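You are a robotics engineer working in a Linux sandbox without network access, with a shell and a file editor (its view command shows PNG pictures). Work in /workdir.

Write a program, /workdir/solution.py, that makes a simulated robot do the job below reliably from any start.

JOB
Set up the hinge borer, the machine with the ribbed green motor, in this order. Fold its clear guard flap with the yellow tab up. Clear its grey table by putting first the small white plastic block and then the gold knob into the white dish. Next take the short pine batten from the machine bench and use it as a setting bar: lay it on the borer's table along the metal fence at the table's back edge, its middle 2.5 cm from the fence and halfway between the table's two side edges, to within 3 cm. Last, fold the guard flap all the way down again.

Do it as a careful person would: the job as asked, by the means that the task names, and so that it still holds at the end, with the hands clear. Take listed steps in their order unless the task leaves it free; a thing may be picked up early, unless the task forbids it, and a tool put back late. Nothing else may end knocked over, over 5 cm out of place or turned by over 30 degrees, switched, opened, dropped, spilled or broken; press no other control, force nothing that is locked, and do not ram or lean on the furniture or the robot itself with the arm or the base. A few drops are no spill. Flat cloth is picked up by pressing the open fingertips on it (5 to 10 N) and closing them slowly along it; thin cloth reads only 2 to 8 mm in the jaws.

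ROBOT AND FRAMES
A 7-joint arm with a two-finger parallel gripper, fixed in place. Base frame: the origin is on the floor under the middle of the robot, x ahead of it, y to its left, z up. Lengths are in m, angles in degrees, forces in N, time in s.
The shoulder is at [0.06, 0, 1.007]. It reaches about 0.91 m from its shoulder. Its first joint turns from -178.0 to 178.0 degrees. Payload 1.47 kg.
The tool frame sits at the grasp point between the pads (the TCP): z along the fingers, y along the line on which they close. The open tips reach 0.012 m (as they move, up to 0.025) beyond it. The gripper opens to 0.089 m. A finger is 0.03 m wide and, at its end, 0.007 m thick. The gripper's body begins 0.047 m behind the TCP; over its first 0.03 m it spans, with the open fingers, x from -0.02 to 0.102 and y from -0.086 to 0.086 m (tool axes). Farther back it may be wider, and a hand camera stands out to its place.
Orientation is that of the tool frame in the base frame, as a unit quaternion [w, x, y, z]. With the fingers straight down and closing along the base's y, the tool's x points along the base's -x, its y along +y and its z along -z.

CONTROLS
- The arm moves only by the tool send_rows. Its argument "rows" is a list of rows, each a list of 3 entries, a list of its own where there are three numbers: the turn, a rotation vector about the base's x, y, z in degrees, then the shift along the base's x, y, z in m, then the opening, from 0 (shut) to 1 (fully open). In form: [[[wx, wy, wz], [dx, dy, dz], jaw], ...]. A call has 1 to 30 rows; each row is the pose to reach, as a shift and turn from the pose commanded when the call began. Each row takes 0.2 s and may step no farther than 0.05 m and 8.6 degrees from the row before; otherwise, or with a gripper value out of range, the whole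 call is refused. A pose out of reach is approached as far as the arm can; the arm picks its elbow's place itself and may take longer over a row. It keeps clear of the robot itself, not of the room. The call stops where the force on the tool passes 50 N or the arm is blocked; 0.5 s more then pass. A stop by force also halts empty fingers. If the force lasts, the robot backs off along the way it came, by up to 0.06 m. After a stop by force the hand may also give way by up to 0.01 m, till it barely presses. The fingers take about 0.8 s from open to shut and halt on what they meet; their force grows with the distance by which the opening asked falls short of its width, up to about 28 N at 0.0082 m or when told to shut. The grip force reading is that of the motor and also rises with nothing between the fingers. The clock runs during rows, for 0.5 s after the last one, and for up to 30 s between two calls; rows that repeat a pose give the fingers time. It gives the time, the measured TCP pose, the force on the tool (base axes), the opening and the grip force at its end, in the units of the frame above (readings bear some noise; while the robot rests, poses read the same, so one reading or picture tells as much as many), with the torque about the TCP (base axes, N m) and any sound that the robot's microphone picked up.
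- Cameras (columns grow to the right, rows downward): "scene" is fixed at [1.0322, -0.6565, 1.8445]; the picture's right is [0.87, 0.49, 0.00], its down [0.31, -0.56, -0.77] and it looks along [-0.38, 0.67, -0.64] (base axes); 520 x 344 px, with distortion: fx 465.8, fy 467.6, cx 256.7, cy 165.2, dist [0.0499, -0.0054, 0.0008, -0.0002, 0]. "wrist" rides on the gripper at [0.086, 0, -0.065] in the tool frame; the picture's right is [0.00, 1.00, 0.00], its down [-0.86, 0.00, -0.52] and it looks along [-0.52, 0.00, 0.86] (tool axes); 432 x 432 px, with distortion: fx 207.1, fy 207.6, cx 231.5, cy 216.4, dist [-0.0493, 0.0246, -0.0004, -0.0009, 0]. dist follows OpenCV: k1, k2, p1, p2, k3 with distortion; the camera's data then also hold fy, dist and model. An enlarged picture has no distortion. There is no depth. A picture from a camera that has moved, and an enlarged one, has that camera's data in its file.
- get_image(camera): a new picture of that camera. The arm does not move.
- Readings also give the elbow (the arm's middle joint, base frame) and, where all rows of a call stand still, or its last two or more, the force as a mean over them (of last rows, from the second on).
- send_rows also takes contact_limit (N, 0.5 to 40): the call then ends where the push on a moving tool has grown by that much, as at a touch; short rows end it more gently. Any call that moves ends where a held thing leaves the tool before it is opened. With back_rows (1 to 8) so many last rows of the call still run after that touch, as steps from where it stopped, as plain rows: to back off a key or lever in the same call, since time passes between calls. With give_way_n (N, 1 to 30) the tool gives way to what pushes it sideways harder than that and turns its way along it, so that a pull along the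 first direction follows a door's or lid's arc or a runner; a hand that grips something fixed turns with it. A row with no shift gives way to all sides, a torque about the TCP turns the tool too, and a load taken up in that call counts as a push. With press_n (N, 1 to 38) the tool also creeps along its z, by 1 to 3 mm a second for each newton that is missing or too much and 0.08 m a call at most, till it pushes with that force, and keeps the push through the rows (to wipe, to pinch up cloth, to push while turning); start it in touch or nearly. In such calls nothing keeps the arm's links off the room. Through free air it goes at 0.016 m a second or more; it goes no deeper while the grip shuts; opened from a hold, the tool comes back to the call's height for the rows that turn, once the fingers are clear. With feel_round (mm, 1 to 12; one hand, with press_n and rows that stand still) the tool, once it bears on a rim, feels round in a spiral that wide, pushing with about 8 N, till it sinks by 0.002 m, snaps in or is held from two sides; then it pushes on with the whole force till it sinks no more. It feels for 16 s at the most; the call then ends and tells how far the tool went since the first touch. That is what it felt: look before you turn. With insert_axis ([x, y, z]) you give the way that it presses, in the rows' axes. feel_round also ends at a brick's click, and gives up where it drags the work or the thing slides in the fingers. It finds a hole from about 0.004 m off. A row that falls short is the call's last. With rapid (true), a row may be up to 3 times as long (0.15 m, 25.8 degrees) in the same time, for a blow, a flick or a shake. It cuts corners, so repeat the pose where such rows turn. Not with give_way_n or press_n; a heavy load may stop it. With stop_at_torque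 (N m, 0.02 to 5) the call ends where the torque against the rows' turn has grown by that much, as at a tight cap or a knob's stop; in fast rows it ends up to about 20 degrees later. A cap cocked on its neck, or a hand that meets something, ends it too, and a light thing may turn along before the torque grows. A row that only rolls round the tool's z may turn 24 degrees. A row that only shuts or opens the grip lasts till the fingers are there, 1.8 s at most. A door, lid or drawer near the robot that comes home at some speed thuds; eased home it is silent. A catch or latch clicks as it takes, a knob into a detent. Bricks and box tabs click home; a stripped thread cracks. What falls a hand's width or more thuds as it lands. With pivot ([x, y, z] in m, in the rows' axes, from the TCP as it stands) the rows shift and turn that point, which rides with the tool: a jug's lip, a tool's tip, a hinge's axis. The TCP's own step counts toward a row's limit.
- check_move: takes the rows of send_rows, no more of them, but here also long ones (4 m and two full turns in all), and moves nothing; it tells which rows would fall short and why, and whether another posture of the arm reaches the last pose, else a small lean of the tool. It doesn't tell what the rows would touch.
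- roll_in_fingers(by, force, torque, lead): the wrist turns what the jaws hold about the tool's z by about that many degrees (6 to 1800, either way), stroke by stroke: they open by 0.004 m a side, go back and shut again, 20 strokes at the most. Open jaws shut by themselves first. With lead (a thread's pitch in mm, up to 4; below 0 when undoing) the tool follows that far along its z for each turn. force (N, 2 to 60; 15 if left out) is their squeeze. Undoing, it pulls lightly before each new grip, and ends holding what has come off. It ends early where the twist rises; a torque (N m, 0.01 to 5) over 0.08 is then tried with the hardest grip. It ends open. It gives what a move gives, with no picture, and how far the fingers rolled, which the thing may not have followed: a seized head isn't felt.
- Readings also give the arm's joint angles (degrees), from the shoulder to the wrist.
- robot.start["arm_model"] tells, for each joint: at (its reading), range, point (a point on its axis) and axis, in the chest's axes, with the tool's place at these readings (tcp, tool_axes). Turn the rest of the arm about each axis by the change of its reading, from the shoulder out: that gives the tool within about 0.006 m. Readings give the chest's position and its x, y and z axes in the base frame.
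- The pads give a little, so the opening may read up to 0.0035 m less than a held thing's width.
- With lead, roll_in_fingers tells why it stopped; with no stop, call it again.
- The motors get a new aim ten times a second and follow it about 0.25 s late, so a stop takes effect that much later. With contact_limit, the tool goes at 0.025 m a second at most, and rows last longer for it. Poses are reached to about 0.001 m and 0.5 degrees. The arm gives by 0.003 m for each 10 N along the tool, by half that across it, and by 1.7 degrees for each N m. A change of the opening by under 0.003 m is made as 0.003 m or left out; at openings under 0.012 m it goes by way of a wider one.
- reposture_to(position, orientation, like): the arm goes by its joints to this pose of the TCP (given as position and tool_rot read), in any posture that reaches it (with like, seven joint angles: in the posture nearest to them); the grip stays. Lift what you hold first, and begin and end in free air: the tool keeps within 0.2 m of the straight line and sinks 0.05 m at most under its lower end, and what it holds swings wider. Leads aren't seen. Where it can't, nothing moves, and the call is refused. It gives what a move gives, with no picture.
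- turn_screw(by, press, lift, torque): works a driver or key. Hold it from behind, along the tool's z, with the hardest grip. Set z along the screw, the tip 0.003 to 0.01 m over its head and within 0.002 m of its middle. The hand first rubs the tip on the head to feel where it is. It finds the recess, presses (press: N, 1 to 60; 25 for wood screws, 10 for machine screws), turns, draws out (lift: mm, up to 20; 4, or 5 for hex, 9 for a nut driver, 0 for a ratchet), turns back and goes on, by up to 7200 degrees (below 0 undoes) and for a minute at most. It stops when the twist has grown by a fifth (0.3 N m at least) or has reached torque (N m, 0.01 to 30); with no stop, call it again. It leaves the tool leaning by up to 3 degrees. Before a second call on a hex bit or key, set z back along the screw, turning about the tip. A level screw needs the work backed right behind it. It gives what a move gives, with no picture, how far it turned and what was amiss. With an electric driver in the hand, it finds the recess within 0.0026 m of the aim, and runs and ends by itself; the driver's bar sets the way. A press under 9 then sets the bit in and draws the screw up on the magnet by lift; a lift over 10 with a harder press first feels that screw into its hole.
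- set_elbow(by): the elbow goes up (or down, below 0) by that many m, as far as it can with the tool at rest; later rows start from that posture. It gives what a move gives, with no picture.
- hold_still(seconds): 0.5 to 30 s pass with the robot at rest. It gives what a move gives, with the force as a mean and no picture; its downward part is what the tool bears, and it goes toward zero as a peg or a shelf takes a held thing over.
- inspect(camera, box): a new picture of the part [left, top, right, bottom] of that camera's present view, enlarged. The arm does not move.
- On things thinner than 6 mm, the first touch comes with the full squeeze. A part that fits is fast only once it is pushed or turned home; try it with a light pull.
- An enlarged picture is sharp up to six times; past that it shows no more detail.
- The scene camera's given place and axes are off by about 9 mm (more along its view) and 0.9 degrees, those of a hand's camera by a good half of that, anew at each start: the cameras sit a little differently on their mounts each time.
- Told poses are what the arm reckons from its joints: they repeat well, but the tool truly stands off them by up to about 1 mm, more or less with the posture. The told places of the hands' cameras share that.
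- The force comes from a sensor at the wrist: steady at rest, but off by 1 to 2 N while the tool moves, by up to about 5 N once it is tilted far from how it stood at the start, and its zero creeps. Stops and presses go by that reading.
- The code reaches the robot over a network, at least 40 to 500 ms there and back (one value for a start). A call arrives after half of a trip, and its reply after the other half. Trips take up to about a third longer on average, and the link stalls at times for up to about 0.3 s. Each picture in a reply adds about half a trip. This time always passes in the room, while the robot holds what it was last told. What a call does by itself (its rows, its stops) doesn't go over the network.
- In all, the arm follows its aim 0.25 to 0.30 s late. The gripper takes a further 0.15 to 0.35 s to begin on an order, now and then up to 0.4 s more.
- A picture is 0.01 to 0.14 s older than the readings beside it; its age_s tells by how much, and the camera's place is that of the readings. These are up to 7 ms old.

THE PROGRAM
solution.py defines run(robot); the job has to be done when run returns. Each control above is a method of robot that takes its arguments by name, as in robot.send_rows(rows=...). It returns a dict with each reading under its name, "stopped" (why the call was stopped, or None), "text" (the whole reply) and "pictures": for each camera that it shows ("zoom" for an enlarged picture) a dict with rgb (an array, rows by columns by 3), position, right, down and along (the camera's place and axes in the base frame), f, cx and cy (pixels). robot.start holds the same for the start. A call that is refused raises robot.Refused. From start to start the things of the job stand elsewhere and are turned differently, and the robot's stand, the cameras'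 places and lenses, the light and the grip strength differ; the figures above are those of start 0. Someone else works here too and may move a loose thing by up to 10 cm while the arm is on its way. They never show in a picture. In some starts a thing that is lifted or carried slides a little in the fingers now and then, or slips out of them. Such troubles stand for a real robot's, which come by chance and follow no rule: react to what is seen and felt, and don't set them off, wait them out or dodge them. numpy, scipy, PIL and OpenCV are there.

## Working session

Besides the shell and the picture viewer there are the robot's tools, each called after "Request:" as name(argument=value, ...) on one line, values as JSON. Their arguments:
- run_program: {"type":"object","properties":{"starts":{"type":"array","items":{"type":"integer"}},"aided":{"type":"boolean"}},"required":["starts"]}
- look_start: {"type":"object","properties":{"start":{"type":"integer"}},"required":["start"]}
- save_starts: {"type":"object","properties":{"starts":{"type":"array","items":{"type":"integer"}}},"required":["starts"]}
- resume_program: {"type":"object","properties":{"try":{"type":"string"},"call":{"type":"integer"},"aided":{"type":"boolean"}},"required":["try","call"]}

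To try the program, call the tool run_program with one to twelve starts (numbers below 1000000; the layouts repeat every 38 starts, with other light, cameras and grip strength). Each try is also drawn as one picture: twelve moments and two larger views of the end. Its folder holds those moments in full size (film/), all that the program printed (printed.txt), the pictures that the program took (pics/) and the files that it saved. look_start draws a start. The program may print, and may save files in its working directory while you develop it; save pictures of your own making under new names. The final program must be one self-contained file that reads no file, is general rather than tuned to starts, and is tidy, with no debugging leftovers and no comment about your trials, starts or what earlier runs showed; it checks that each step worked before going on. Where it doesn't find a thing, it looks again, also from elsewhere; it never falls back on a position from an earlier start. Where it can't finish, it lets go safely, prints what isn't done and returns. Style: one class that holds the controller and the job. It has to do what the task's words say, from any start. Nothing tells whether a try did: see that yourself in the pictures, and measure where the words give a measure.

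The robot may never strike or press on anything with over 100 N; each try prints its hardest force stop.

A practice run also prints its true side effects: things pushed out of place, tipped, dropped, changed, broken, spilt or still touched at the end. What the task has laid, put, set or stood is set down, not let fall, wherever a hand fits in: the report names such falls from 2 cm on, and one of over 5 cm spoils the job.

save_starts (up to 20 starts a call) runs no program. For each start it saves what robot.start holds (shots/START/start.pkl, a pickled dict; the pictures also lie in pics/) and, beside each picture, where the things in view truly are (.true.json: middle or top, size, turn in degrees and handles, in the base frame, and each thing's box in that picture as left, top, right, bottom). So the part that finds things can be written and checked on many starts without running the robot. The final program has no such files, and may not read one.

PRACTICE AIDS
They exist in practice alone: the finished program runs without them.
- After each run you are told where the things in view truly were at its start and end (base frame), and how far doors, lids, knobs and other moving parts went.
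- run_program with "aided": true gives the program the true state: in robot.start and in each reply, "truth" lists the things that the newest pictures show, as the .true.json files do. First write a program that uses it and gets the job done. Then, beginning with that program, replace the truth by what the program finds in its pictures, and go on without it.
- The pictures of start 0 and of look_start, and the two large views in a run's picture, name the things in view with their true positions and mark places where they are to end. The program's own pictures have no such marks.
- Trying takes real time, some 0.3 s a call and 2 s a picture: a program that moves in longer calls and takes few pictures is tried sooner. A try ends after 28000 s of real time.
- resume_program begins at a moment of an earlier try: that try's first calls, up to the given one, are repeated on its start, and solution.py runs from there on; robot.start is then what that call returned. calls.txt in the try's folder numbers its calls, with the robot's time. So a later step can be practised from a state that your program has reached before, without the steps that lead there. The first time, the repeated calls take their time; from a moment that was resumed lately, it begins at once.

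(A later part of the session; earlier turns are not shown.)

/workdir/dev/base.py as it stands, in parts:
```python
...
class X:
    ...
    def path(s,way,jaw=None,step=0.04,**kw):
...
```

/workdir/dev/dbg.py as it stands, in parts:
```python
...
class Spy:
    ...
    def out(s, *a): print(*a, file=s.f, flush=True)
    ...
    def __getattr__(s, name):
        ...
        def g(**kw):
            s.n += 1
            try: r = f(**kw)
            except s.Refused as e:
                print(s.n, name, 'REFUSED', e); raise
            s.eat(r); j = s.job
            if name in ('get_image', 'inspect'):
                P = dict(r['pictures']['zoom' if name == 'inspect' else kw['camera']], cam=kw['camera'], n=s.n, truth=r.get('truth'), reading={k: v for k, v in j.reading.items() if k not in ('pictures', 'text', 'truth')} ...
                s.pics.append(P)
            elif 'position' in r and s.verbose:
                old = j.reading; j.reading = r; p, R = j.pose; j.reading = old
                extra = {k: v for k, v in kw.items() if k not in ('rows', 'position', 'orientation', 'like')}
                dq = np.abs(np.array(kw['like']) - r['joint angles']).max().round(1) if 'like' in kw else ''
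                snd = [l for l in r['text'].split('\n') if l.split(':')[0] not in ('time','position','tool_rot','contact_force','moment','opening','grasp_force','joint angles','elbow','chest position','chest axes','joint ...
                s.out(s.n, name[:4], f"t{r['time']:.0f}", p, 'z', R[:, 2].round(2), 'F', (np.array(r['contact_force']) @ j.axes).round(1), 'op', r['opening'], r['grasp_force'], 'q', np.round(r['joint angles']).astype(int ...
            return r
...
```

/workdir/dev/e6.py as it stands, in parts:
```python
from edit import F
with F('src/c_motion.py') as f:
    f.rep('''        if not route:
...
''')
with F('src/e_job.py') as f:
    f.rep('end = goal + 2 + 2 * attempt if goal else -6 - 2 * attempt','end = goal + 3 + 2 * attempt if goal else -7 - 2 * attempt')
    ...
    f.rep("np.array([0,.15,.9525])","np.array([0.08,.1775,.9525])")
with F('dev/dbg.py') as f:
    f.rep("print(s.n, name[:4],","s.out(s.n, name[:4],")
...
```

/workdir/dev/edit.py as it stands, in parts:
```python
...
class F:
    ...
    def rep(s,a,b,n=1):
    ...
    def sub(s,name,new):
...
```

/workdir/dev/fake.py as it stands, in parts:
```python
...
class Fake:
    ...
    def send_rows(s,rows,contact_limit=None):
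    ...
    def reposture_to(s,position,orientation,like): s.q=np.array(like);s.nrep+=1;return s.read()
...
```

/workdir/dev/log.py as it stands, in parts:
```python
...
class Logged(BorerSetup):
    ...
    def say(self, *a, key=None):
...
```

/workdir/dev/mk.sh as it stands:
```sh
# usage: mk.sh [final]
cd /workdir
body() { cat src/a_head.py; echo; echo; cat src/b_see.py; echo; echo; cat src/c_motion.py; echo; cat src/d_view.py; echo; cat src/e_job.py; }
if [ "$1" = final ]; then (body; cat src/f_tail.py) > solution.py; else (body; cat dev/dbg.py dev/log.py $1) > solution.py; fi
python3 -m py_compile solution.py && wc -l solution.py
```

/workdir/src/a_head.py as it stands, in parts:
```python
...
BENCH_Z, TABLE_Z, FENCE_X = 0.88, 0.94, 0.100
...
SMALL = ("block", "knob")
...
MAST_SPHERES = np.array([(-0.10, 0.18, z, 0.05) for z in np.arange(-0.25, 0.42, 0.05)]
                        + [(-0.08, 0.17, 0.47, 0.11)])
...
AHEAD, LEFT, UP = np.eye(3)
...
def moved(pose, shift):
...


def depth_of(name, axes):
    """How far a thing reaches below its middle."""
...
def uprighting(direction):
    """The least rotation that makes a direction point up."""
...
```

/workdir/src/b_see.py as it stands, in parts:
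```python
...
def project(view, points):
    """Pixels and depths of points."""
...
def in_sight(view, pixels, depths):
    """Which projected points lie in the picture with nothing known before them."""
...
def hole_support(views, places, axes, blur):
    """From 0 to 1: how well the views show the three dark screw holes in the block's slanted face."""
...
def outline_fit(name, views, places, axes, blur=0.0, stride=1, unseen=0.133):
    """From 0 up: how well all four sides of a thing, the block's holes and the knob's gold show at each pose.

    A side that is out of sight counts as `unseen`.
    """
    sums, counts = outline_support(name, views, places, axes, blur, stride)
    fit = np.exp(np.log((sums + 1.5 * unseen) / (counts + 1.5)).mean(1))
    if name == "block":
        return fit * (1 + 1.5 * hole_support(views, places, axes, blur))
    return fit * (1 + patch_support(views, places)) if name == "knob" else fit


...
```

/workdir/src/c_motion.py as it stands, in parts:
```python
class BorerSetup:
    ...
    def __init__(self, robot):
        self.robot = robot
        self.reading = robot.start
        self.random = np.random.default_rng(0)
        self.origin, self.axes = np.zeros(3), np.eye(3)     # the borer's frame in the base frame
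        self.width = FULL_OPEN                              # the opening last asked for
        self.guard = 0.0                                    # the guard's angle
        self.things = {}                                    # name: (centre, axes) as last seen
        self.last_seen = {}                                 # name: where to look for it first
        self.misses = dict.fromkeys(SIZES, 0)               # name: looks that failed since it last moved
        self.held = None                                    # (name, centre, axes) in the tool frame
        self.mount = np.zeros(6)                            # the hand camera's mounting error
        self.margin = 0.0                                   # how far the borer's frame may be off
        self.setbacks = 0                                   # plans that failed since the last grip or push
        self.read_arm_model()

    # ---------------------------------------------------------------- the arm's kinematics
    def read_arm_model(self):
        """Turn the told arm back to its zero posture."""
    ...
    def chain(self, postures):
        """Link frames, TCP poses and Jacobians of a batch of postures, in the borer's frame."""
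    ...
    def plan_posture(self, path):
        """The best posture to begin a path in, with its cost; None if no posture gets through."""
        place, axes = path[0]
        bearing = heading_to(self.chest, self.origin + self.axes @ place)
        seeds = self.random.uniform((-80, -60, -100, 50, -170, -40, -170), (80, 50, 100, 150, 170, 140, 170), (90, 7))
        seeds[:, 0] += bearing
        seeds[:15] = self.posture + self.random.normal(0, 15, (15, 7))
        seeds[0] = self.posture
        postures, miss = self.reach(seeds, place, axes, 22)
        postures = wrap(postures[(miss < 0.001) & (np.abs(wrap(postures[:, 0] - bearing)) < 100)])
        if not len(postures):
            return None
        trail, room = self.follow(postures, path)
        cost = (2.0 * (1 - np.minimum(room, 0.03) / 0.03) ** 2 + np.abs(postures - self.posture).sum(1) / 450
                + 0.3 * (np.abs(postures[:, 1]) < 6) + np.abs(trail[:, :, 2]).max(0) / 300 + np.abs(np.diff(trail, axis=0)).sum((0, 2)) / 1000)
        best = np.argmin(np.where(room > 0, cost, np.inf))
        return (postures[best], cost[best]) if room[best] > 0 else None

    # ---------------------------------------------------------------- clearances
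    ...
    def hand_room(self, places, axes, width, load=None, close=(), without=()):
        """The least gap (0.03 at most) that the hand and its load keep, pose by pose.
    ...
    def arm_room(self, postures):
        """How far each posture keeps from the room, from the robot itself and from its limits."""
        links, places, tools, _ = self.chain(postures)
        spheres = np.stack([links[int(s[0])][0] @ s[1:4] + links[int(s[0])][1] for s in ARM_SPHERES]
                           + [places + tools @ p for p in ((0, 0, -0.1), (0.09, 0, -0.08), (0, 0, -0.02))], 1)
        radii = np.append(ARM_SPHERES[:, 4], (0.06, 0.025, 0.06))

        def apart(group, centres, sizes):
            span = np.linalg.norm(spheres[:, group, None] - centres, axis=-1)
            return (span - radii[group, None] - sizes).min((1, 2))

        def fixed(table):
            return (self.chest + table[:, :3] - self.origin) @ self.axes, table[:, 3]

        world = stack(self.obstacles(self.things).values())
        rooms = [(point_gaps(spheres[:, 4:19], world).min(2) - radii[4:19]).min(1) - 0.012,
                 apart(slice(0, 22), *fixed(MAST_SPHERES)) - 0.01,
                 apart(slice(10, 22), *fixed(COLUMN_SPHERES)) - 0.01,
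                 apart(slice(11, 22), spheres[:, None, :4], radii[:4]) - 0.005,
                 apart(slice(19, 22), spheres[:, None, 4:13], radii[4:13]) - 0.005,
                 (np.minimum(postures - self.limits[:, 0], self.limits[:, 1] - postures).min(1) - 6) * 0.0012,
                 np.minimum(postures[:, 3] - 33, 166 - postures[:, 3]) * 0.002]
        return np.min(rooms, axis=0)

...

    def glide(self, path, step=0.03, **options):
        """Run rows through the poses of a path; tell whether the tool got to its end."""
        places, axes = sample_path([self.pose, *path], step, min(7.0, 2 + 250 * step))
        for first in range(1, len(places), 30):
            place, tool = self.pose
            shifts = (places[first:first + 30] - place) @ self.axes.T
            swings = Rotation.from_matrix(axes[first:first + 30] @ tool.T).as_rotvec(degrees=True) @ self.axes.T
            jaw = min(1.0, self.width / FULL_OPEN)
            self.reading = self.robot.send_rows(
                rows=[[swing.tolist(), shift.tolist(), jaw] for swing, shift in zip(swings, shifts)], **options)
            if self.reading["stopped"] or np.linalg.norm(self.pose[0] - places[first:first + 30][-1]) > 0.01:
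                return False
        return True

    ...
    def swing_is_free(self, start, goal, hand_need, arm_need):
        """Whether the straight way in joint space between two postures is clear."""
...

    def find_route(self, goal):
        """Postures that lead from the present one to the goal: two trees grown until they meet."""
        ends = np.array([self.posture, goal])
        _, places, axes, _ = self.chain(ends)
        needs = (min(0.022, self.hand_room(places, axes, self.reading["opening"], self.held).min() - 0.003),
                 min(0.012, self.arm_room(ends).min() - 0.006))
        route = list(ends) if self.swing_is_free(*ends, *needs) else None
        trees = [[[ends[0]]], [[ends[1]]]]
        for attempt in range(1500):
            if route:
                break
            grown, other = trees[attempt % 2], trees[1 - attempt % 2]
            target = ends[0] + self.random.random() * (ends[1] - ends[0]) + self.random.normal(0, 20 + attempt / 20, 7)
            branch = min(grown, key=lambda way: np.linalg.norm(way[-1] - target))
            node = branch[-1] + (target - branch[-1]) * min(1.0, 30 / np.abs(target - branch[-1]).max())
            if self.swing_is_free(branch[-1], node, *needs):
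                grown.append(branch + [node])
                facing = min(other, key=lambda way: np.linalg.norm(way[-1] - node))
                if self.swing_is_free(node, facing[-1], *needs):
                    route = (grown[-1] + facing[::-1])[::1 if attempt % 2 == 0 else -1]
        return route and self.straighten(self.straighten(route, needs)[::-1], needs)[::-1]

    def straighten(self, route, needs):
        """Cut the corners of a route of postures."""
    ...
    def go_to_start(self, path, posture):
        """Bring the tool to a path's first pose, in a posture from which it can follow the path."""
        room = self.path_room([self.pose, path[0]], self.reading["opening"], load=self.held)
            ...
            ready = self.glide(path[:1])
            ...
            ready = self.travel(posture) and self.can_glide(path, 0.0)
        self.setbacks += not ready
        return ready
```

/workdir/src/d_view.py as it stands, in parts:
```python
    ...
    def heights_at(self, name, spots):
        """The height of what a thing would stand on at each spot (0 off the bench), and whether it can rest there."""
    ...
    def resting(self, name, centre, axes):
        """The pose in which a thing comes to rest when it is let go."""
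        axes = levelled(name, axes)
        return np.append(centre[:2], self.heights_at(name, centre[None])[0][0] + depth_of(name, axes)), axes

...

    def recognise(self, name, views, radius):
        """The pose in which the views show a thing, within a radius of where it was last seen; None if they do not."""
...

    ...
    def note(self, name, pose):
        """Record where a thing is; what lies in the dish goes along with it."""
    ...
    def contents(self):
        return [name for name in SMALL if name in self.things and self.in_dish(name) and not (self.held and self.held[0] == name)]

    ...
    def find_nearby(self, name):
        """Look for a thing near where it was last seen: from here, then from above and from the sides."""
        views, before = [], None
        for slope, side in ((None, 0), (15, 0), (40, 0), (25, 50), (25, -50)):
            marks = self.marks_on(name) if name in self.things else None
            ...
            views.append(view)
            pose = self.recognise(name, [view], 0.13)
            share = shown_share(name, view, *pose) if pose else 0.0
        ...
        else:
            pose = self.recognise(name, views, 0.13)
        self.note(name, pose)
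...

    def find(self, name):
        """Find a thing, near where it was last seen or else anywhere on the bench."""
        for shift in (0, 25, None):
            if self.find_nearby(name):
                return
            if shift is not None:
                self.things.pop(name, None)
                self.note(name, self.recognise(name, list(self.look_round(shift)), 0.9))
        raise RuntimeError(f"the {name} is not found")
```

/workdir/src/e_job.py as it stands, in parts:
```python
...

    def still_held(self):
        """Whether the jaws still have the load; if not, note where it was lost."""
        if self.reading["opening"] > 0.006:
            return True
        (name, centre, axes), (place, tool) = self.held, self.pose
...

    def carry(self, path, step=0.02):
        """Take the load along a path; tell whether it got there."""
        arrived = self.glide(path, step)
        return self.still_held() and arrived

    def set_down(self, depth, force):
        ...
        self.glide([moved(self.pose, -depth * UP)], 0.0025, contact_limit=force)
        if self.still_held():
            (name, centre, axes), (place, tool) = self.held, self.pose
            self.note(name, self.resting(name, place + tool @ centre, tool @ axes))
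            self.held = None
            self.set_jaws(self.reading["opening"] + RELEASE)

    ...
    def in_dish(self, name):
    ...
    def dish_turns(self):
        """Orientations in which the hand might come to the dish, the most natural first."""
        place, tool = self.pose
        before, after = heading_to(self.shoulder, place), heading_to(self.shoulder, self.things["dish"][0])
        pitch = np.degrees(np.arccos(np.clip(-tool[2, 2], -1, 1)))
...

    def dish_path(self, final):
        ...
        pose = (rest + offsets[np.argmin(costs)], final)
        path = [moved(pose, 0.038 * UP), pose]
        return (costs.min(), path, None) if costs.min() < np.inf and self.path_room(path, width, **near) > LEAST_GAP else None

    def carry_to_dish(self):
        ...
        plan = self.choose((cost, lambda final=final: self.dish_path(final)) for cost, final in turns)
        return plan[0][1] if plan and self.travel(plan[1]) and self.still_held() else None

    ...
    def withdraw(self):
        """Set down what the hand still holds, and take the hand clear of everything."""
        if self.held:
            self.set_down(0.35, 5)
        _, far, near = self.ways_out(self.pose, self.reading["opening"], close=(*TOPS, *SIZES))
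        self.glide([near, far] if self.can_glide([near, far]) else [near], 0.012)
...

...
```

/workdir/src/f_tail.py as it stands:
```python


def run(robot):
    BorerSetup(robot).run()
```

```bash
cd /workdir; export OMP_NUM_THREADS=1 OPENBLAS_NUM_THREADS=1; cat > /tmp/p2.py <<'E'
import sys;sys.path.insert(0,'dev')
from edit import F
with F('src/b_see.py') as f:
    f.rep('''    A side that is out of sight counts as `unseen`.
''','''    A side that is out of sight counts as `unseen`. The pale block gains by each further view that has it in sight.
''')
    f.rep('''        return fit * (1 + 1.5 * hole_support(views, places, axes, blur))
''','''        witnesses = np.sum([in_sight(view, *project(view, places)) for view in views], axis=0)
        return fit * (1 + 1.5 * hole_support(views, places, axes, blur)) * np.interp(witnesses, (1, 4), (1.0, 1.24))
''')
with F('src/c_motion.py') as f:
    f.rep('''        self.read_arm_model()
''','''        self.shunned = []                                   # postures that the arm did not take up
        self.read_arm_model()
''')
    f.rep('''        cost = (2.0 * (1 - np.minimum(room, 0.03) / 0.03) ** 2 + np.abs(postures - self.posture).sum(1) / 450
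                + 0.3 * (np.abs(postures[:, 1]) < 6) + np.abs(trail[:, :, 2]).max(0) / 300 + np.abs(np.diff(trail, axis=0)).sum((0, 2)) / 1000)
''','''        cost = (2.0 * (1 - np.minimum(room, 0.03) / 0.03) ** 2 + np.abs(postures - self.posture).sum(1) / 450
                + 0.3 * (np.abs(postures[:, 1]) < 6) + np.abs(trail[:, :, 2]).max(0) / 300
                + np.abs(np.diff(trail, axis=0)).sum((0, 2)) / 1000
                + sum(1.5 * (np.abs(postures - other).max(1) < 35) for other in self.shunned))
''')
    f.rep('''            self.reading = self.robot.send_rows(
                rows=[[swing.tolist(), shift.tolist(), jaw] for swing, shift in zip(swings, shifts)], **options)
''','''            self.take_in(self.robot.send_rows(
                rows=[[swing.tolist(), shift.tolist(), jaw] for swing, shift in zip(swings, shifts)], **options))
''')
    f.rep('''    def glide(self''','''    def take_in(self, reading):
        """Keep the readings of a move; if the jaws have lost their load, note where it fell."""
        self.reading = reading
        if self.held and (reading["opening"] < 0.006 or reading["grasp_force"] < 3):
            name = self.let_go()
            if name not in self.contents():
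                del self.things[name]

    def glide(self''')
    f.sub('find_route','''    def route_needs(self, goal):
        """The room that the hand and the arm are to keep on the way to a posture."""
        ends = np.array([self.posture, goal])
        _, places, axes, _ = self.chain(ends)
        return (min(0.022, self.hand_room(places, axes, self.reading["opening"], self.held).min() - 0.003),
                min(0.012, self.arm_room(ends).min() - 0.006))

    def find_route(self, goal, needs):
        """Postures that lead from the present one to the goal: two trees grown until they meet."""
        ends = np.array([self.posture, goal])
        route = list(ends) if self.swing_is_free(*ends, *needs) else None
        trees = [[[ends[0]]], [[ends[1]]]]
        for attempt in range(1500):
            if route:
                break
            grown, other = trees[attempt % 2], trees[1 - attempt % 2]
            target = ends[0] + self.random.random() * (ends[1] - ends[0]) + self.random.normal(0, 20 + attempt / 20, 7)
            branch = min(grown, key=lambda way: np.linalg.norm(way[-1] - target))
            node = branch[-1] + (target - branch[-1]) * min(1.0, 30 / np.abs(target - branch[-1]).max())
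            if self.swing_is_free(branch[-1], node, *needs):
                grown.append(branch + [node])
                facing = min(other, key=lambda way: np.linalg.norm(way[-1] - node))
                if self.swing_is_free(node, facing[-1], *needs):
                    route = (grown[-1] + facing[::-1])[::1 if attempt % 2 == 0 else -1]
        return route and self.straighten(self.straighten(route, needs)[::-1], needs)[::-1]
''')
    f.sub('travel','''    def step_to(self, posture):
        """One short move by the joints; tell whether it was made."""
        _, (place,), (tool,), _ = self.chain(posture[None])
        x, y, z, w = Rotation.from_matrix(self.axes @ tool).as_quat().tolist()
        try:
            self.take_in(self.robot.reposture_to(position=(self.origin + self.axes @ place).tolist(),
                                                 orientation=[w, x, y, z], like=posture.tolist()))
        except self.robot.Refused:
            return False
        return not self.reading["stopped"]

    def travel(self, goal):
        """Go to a posture in short steps along a checked route; plan anew where the arm strays too far from it."""
        for pace in (35, 30, 20, 12):
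            needs = self.route_needs(goal)
            route = self.find_route(goal, needs)
            if route is None:
                return False
            steps = np.vstack([np.linspace(a, b, int(np.abs((b - a) * (1, 1, 1, 1, 1, 1, 0.5)).max() / pace) + 2)[1:]
                               for a, b in zip(route, route[1:])])
            for last, posture in zip((route[0], *steps), steps):
                stray = np.abs(self.posture - last).max()
                on_course = stray < 8 or (stray < 25 and self.swing_is_free(self.posture, posture, *(np.array(needs) - 0.004)))
                if not on_course or not self.step_to(posture):
                    break
            else:
                return True
        return False
''')
    f.rep('''        self.setbacks += not ready
        return ready''','''        if not ready:
            self.setbacks += 1
            self.shunned.append(posture)
        return ready''')
    f.rep('*fixed(MAST_SPHERES)) - 0.01,','*fixed(MAST_SPHERES)) - 0.015,')
with F('src/d_view.py') as f:
    f.rep('''        return np.append(centre[:2], self.heights_at(name, centre[None])[0][0] + depth_of(name, axes)), axes''','''        floor = max(self.heights_at(name, centre[None])[0][0], BENCH_Z)
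        return np.append(centre[:2], floor + depth_of(name, axes)), axes''')
    f.rep('''        views, before = [], None
''','''        views, before, radius = [], None, 0.13 if name in self.things else 0.3
''')
    f.rep('[view], 0.13)','[view], radius)');f.rep('views, 0.13)','views, radius)')
    f.rep('''        """Find a thing, near where it was last seen or else anywhere on the bench."""
        for shift in (0, 25, None):
            if self.find_nearby(name):
                return
''','''        """Find a thing, near where it was last seen or else anywhere on the bench.

        The white block may not show in the white dish: once let go there, it is there unless it shows beside it.
        """
        for shift in (0, 25, None):
            if self.find_nearby(name) or (name == "block" and name in self.contents()):
                return
''')
    f.rep('''        return [name for name in SMALL if name in self.things and self.in_dish(name) and not (self.held and self.held[0] == name)]''',
'''        """The small things that lie in the dish."""
        return [name for name in SMALL if {name, "dish"} <= set(self.things) and self.in_dish(name)
                and not (self.held and self.held[0] == name)]''')
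with F('src/e_job.py') as f:
    f.sub('still_held','''    def let_go(self):
        """Note where the load comes to rest once it is out of the jaws; give its name."""
        (name, centre, axes), (place, tool) = self.held, self.pose
        self.held = None
        self.note(name, self.resting(name, place + tool @ centre, tool @ axes))
        return name
''')
    f.rep('''        arrived = self.glide(path, step)
        return self.still_held() and arrived''','''        return self.glide(path, step) and bool(self.held)''')
    f.rep('''        if self.still_held():
            (name, centre, axes), (place, tool) = self.held, self.pose
            self.note(name, self.resting(name, place + tool @ centre, tool @ axes))
            self.held = None
''','''        if self.held:
            self.let_go()
''')
    f.rep('''        place, tool = self.pose
        before, after =''','''        (name, _, axes), (place, tool) = self.held, self.pose
        tool = uprighting(tool @ axes @ self.things[name][1][2]) @ tool
        before, after =''')
    f.rep('''Orientations in which the hand might come to the dish, the most natural first.''','''Orientations in which the hand might come to the dish; the first keep the load as level as it lay.''')
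    f.rep('''        path = [moved(pose, 0.038 * UP), pose]''','''        path = [moved(pose, (0.043 - offsets[np.argmin(costs), 2]) * UP), pose]''')
    f.rep('''plan and self.travel(plan[1]) and self.still_held() else None''','''plan and self.go_to_start(*plan[:2]) and self.held else None''')
with F('dev/log.py') as f:
    f.rep('''    def still_held(self):
        r = super().still_held()
        if not r: self.say('LOST', key='LOST')
        return r''','''    def take_in(self, r):
        h = self.held; super().take_in(r)
        if h and not self.held: self.say('LOST', key='LOST')''')
with F('dev/dbg.py') as f:
    f.rep("print(s.n, name, 'REFUSED', e); raise","s.out(s.n, name, 'REFUSED', e, np.round(kw.get('like', 0))); s.job.ev = (s.job.ev or []) + ['R']; raise")
E
python3 /tmp/p2.py; grep -n "still_held\|find_route" src/*.py dev/fake.py; cat dev/fake.py
```

```text
src/c_motion.py:238:    def find_route(self, goal, needs):
src/c_motion.py:282:            route = self.find_route(goal, needs)
"""Kinematic stand-in: checks that the planner finds a way for every layout."""
import sys,json,pickle,time,numpy as np
src=''.join(open(f'src/{n}.py').read() for n in ('a_head','b_see','c_motion','d_view','e_job'))
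exec(compile(src,'sol','exec'))
open('/tmp/sol_fake.py','w').write(src)
np.set_printoptions(precision=3,suppress=True,linewidth=200)
class Fake:
    class Refused(Exception): pass
    def __init__(s,i):
        s.start=pickle.load(open(f'shots/{i}/start.pkl','rb'));s.T={}
        for c in ('scene','wrist'):
            for t in json.load(open(f'shots/{i}/pics/000_{c}.true.json'))['things']: s.T.setdefault(t['name'],t)
        s.q=np.array(s.start['joint angles']);s.w=.089;s.n=0;s.nrep=0;s.minroom=1;s.where=''
    def read(s,stopped=None):
        j=s.j;_,p,R,_=j.chain(s.q[None]);x,y,z,w=Rotation.from_matrix(j.axes@R[0]).as_quat()
        return {'position':j.origin+j.axes@p[0],'tool_rot':[w,x,y,z],'joint angles':s.q.copy(),'opening':s.w,'stopped':stopped}
    def send_rows(s,rows,contact_limit=None):
        j=s.j;p0,R0=j.pose;s.n+=1;fn=sys._getframe(2).f_code.co_name
        for w,d,jaw in rows:
            p=p0+np.array(d)@j.axes;R=Rotation.from_rotvec(np.array(w)@j.axes,degrees=True).as_matrix()@R0
            q,miss=j.reach(s.q[None],p,R,3)
            if miss[0]>.003: s.log.append(f'SHORT({fn})');return s.read('short')
            s.q=q[0];rm=j.arm_room(q)[0]
            if rm<min(s.minroom,0): s.where=f'{fn}{s.q.round()}'
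            s.minroom=min(s.minroom,rm)
            if fn=='set_down' and j.held and contact_limit:
                n,c,a=j.held;cc=p+R@c;fl=DISH_FLOOR if n!='batten' else top_at(cc)
                if corners((cc,R@a,np.array(SIZES[n])/2))[:,2].min()<=fl: return s.read('touch')
            if fn=='drag' and contact_limit and d[2]<-.007: return s.read('touch')
        if len(rows)==3 and not np.any(rows[0][1]):
            s.w=jaw*.089
            if fn=='fold_guard' and jaw<.5: s.w=.05
            if fn=='take' and jaw==0: s.w=sys._getframe(2).f_locals['held']
        return s.read()
    def reposture_to(s,position,orientation,like): s.q=np.array(like);s.nrep+=1;return s.read()
def desc(pose):
    p,R=pose;z=R[:,2];pit=np.degrees(np.arccos(np.clip(-z[2],-1,1)));h=np.degrees(np.arctan2(z[1],z[0])) if pit>1 else heading_of(R)
    roll=heading_of(aim(h,pit).T@R);return f'h{h:.0f}/p{pit:.0f}/r{roll:.0f}'
class J(BorerSetup):
    def survey(s): pass
    def guard_angle(s,g): return g
    def snap(s): return None
    def confirm(s,n,v): return True
    def find(s,n):
        m=s.marks_on(n)
        if not s.go_to_view(s.things[n][0],.28,15,0,marks=m): s.robot.log.append('NOVIEW-'+n)
    def take(s,name,path,posture,held,wide):
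        off=(path[2][0]-s.things[name][0])@s.things[name][1][:,0]
        s.robot.log.append(f"{name}[{desc(path[2])} w{held*1e3:.0f}/{wide*1e3:.0f} gap{s.path_room(path[:3],wide,close=(*TOPS,name))*1e3:.0f}"+(f' off{off*1e3:.0f}]' if name=='batten' else ']'))
        return super().take(name,path,posture,held,wide)
    def set_down(s,*a):
        s.robot.log.append(f'>{desc(s.pose)}');super().set_down(*a)
    def sweep_out(s,n): 
        r=super().sweep_out(n);s.robot.log.append(f'SWEEP{r and s.things[n][0][:2]}')
        return r
    def drag(s,n): 
        r=super().drag(n);s.robot.log.append(f"DRAG{r}{s.last_seen.get(n)}");return r
    def push_batten(s): r=super().push_batten();s.robot.log.append(f'push{r}');return r
    def travel(s,g):
        r=super().travel(g)
        if not r: s.robot.log.append('NOROUTE')
        elif s.held: s.robot.log.append('jointcarry')
        return r
def make(i,jitter=None):
    f=Fake(i);j=J(f);f.j=j;f.log=[];tb=f.T['hinge borer table'];j.origin=np.array([*tb['top'][:2],0.]);j.axes=turn('z',tb['yaw']+90)
    j.things['knob']=(np.array([0.08,.1775,.9525]),np.eye(3))
    for n,k in (('corner block','block'),('door knob','knob'),('trinket dish','dish'),('pine batten','batten')):
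        if n in f.T: j.things[k]=((np.array(f.T[n]['centre'])-j.origin)@j.axes,j.axes.T@turn('z',f.T[n]['yaw']))
    return f,j
def one(i):
    f,j=make(i);t=time.time()
    j.run();res=''
    return f"{i} {res} {time.time()-t:.0f}s rep{f.nrep} room{f.minroom*1e3:.0f} {f.where} "+' '.join(f.log)[:260]
if __name__=='__main__':
    from multiprocessing import Pool
    with Pool(2) as p:
        for r in p.imap(one,[int(a) for a in sys.argv[1:]] or range(38)): print(r,flush=True)
```

```bash
cd /workdir; export OMP_NUM_THREADS=1 OPENBLAS_NUM_THREADS=1; sed -i "s/'opening':s.w,'stopped':stopped}/'opening':s.w,'stopped':stopped,'grasp_force':20}/" dev/fake.py; sh dev/mk.sh; timeout 570 python3 dev/fake.py 2>&1 | sed -E 's/\[h[^]]*\]//g; s/>h[-0-9]*\/p[0-9]*\/r[-0-9]*//g' | cut -c1-110
```

```text
1768 solution.py
0  14s rep26 room25  block  knob  batten  pushTrue
1  24s rep30 room11  block jointcarry  knob  batten  pushTrue
2  10s rep38 room13  block  knob  batten  pushTrue
3  10s rep19 room19  block  knob  batten  pushTrue
4  42s rep63 room17  block  knob jointcarry  batten  pushTrue
5  16s rep24 room18  block  knob  batten  pushTrue
6  53s rep22 room23  block  knob  batten  pushTrue
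7  34s rep24 room-20 put_down_in_dish[-93.  61.  13.  23. -19.  87.  37.] block  knob jointcarry  batten  push
8  15s rep37 room16  block  knob  batten  pushTrue
9  25s rep31 room5  block  SWEEPFalse DRAGTrue[0.04  0.167 0.953] knob  DRAGTrue[ 0.054 -0.349  0.894] batten 
10  30s rep48 room10  block  SWEEP[0.082 0.124] knob jointcarry  batten  pushTrue
11  15s rep34 room21  block  knob  batten  pushTrue
12  17s rep38 room15  block  knob  batten  pushTrue
13  106s rep20 room14  block  knob  DRAGTrue[-0.208 -0.302  0.894] DRAGTrue[-0.208 -0.322  0.894] batten  push
14  15s rep44 room24  block  SWEEP[0.084 0.122] knob  batten  pushTrue
15  12s rep34 room15  block  knob  batten  pushTrue
16  9s rep20 room22  block  knob  batten  pushTrue
17  10s rep32 room24  block  knob  batten  pushTrue
18  15s rep25 room21  block  knob  DRAGTrue[-0.047 -0.347  0.894] batten  pushTrue
19  34s rep45 room13  block  SWEEP[0.061 0.09 ] knob  batten  pushTrue
20  15s rep31 room13  block  knob  batten  pushTrue
21  14s rep18 room11  block  knob  batten  pushTrue
22  19s rep37 room13  block  SWEEP[0.063 0.143] knob  batten  pushTrue
23  19s rep24 room21  block  SWEEP[0.081 0.135] knob  batten  pushTrue
24  27s rep62 room1  block  knob jointcarry  batten  pushTrue
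25  13s rep37 room12  block  knob jointcarry  batten  pushTrue
26  12s rep33 room-11 move_batten_to_table[ 105.   56. -130.  131.   39.   92.   51.] block  knob  batten  pus
27  29s rep41 room15  block  knob jointcarry  batten  pushTrue
28  11s rep28 room11  block  knob  batten  pushTrue
29  31s rep51 room-0 withdraw[-77. -86.  57. 163. 127.  66. -76.] block  knob jointcarry  batten  pushTrue
30  15s rep29 room7  block  SWEEP[0.068 0.133] knob  batten  pushTrue
31  16s rep15 room20  block  knob  DRAGTrue[ 0.045 -0.35   0.894] batten  pushTrue
32  12s rep39 room-23 put_down_in_dish[-60.  64. -29.  22.  28.  82.  88.] block  knob  batten  pushTrue
33  22s rep42 room-16 put_down_in_dish[ -5.  62. -45.  25.  39. 100. 111.] block  knob jointcarry  batten  pus
34  36s rep63 room-2 fold_guard[ 84. -12.   0.  89.   0. 103. -95.] block  knob  batten NOROUTE batten  pushTr
35  15s rep25 room10  block  knob jointcarry  DRAGTrue[-0.027 -0.354  0.894] batten  pushTrue
36  14s rep38 room9  block  knob  batten  pushTrue
37  14s rep38 room8  block  knob  batten  pushTrue
```

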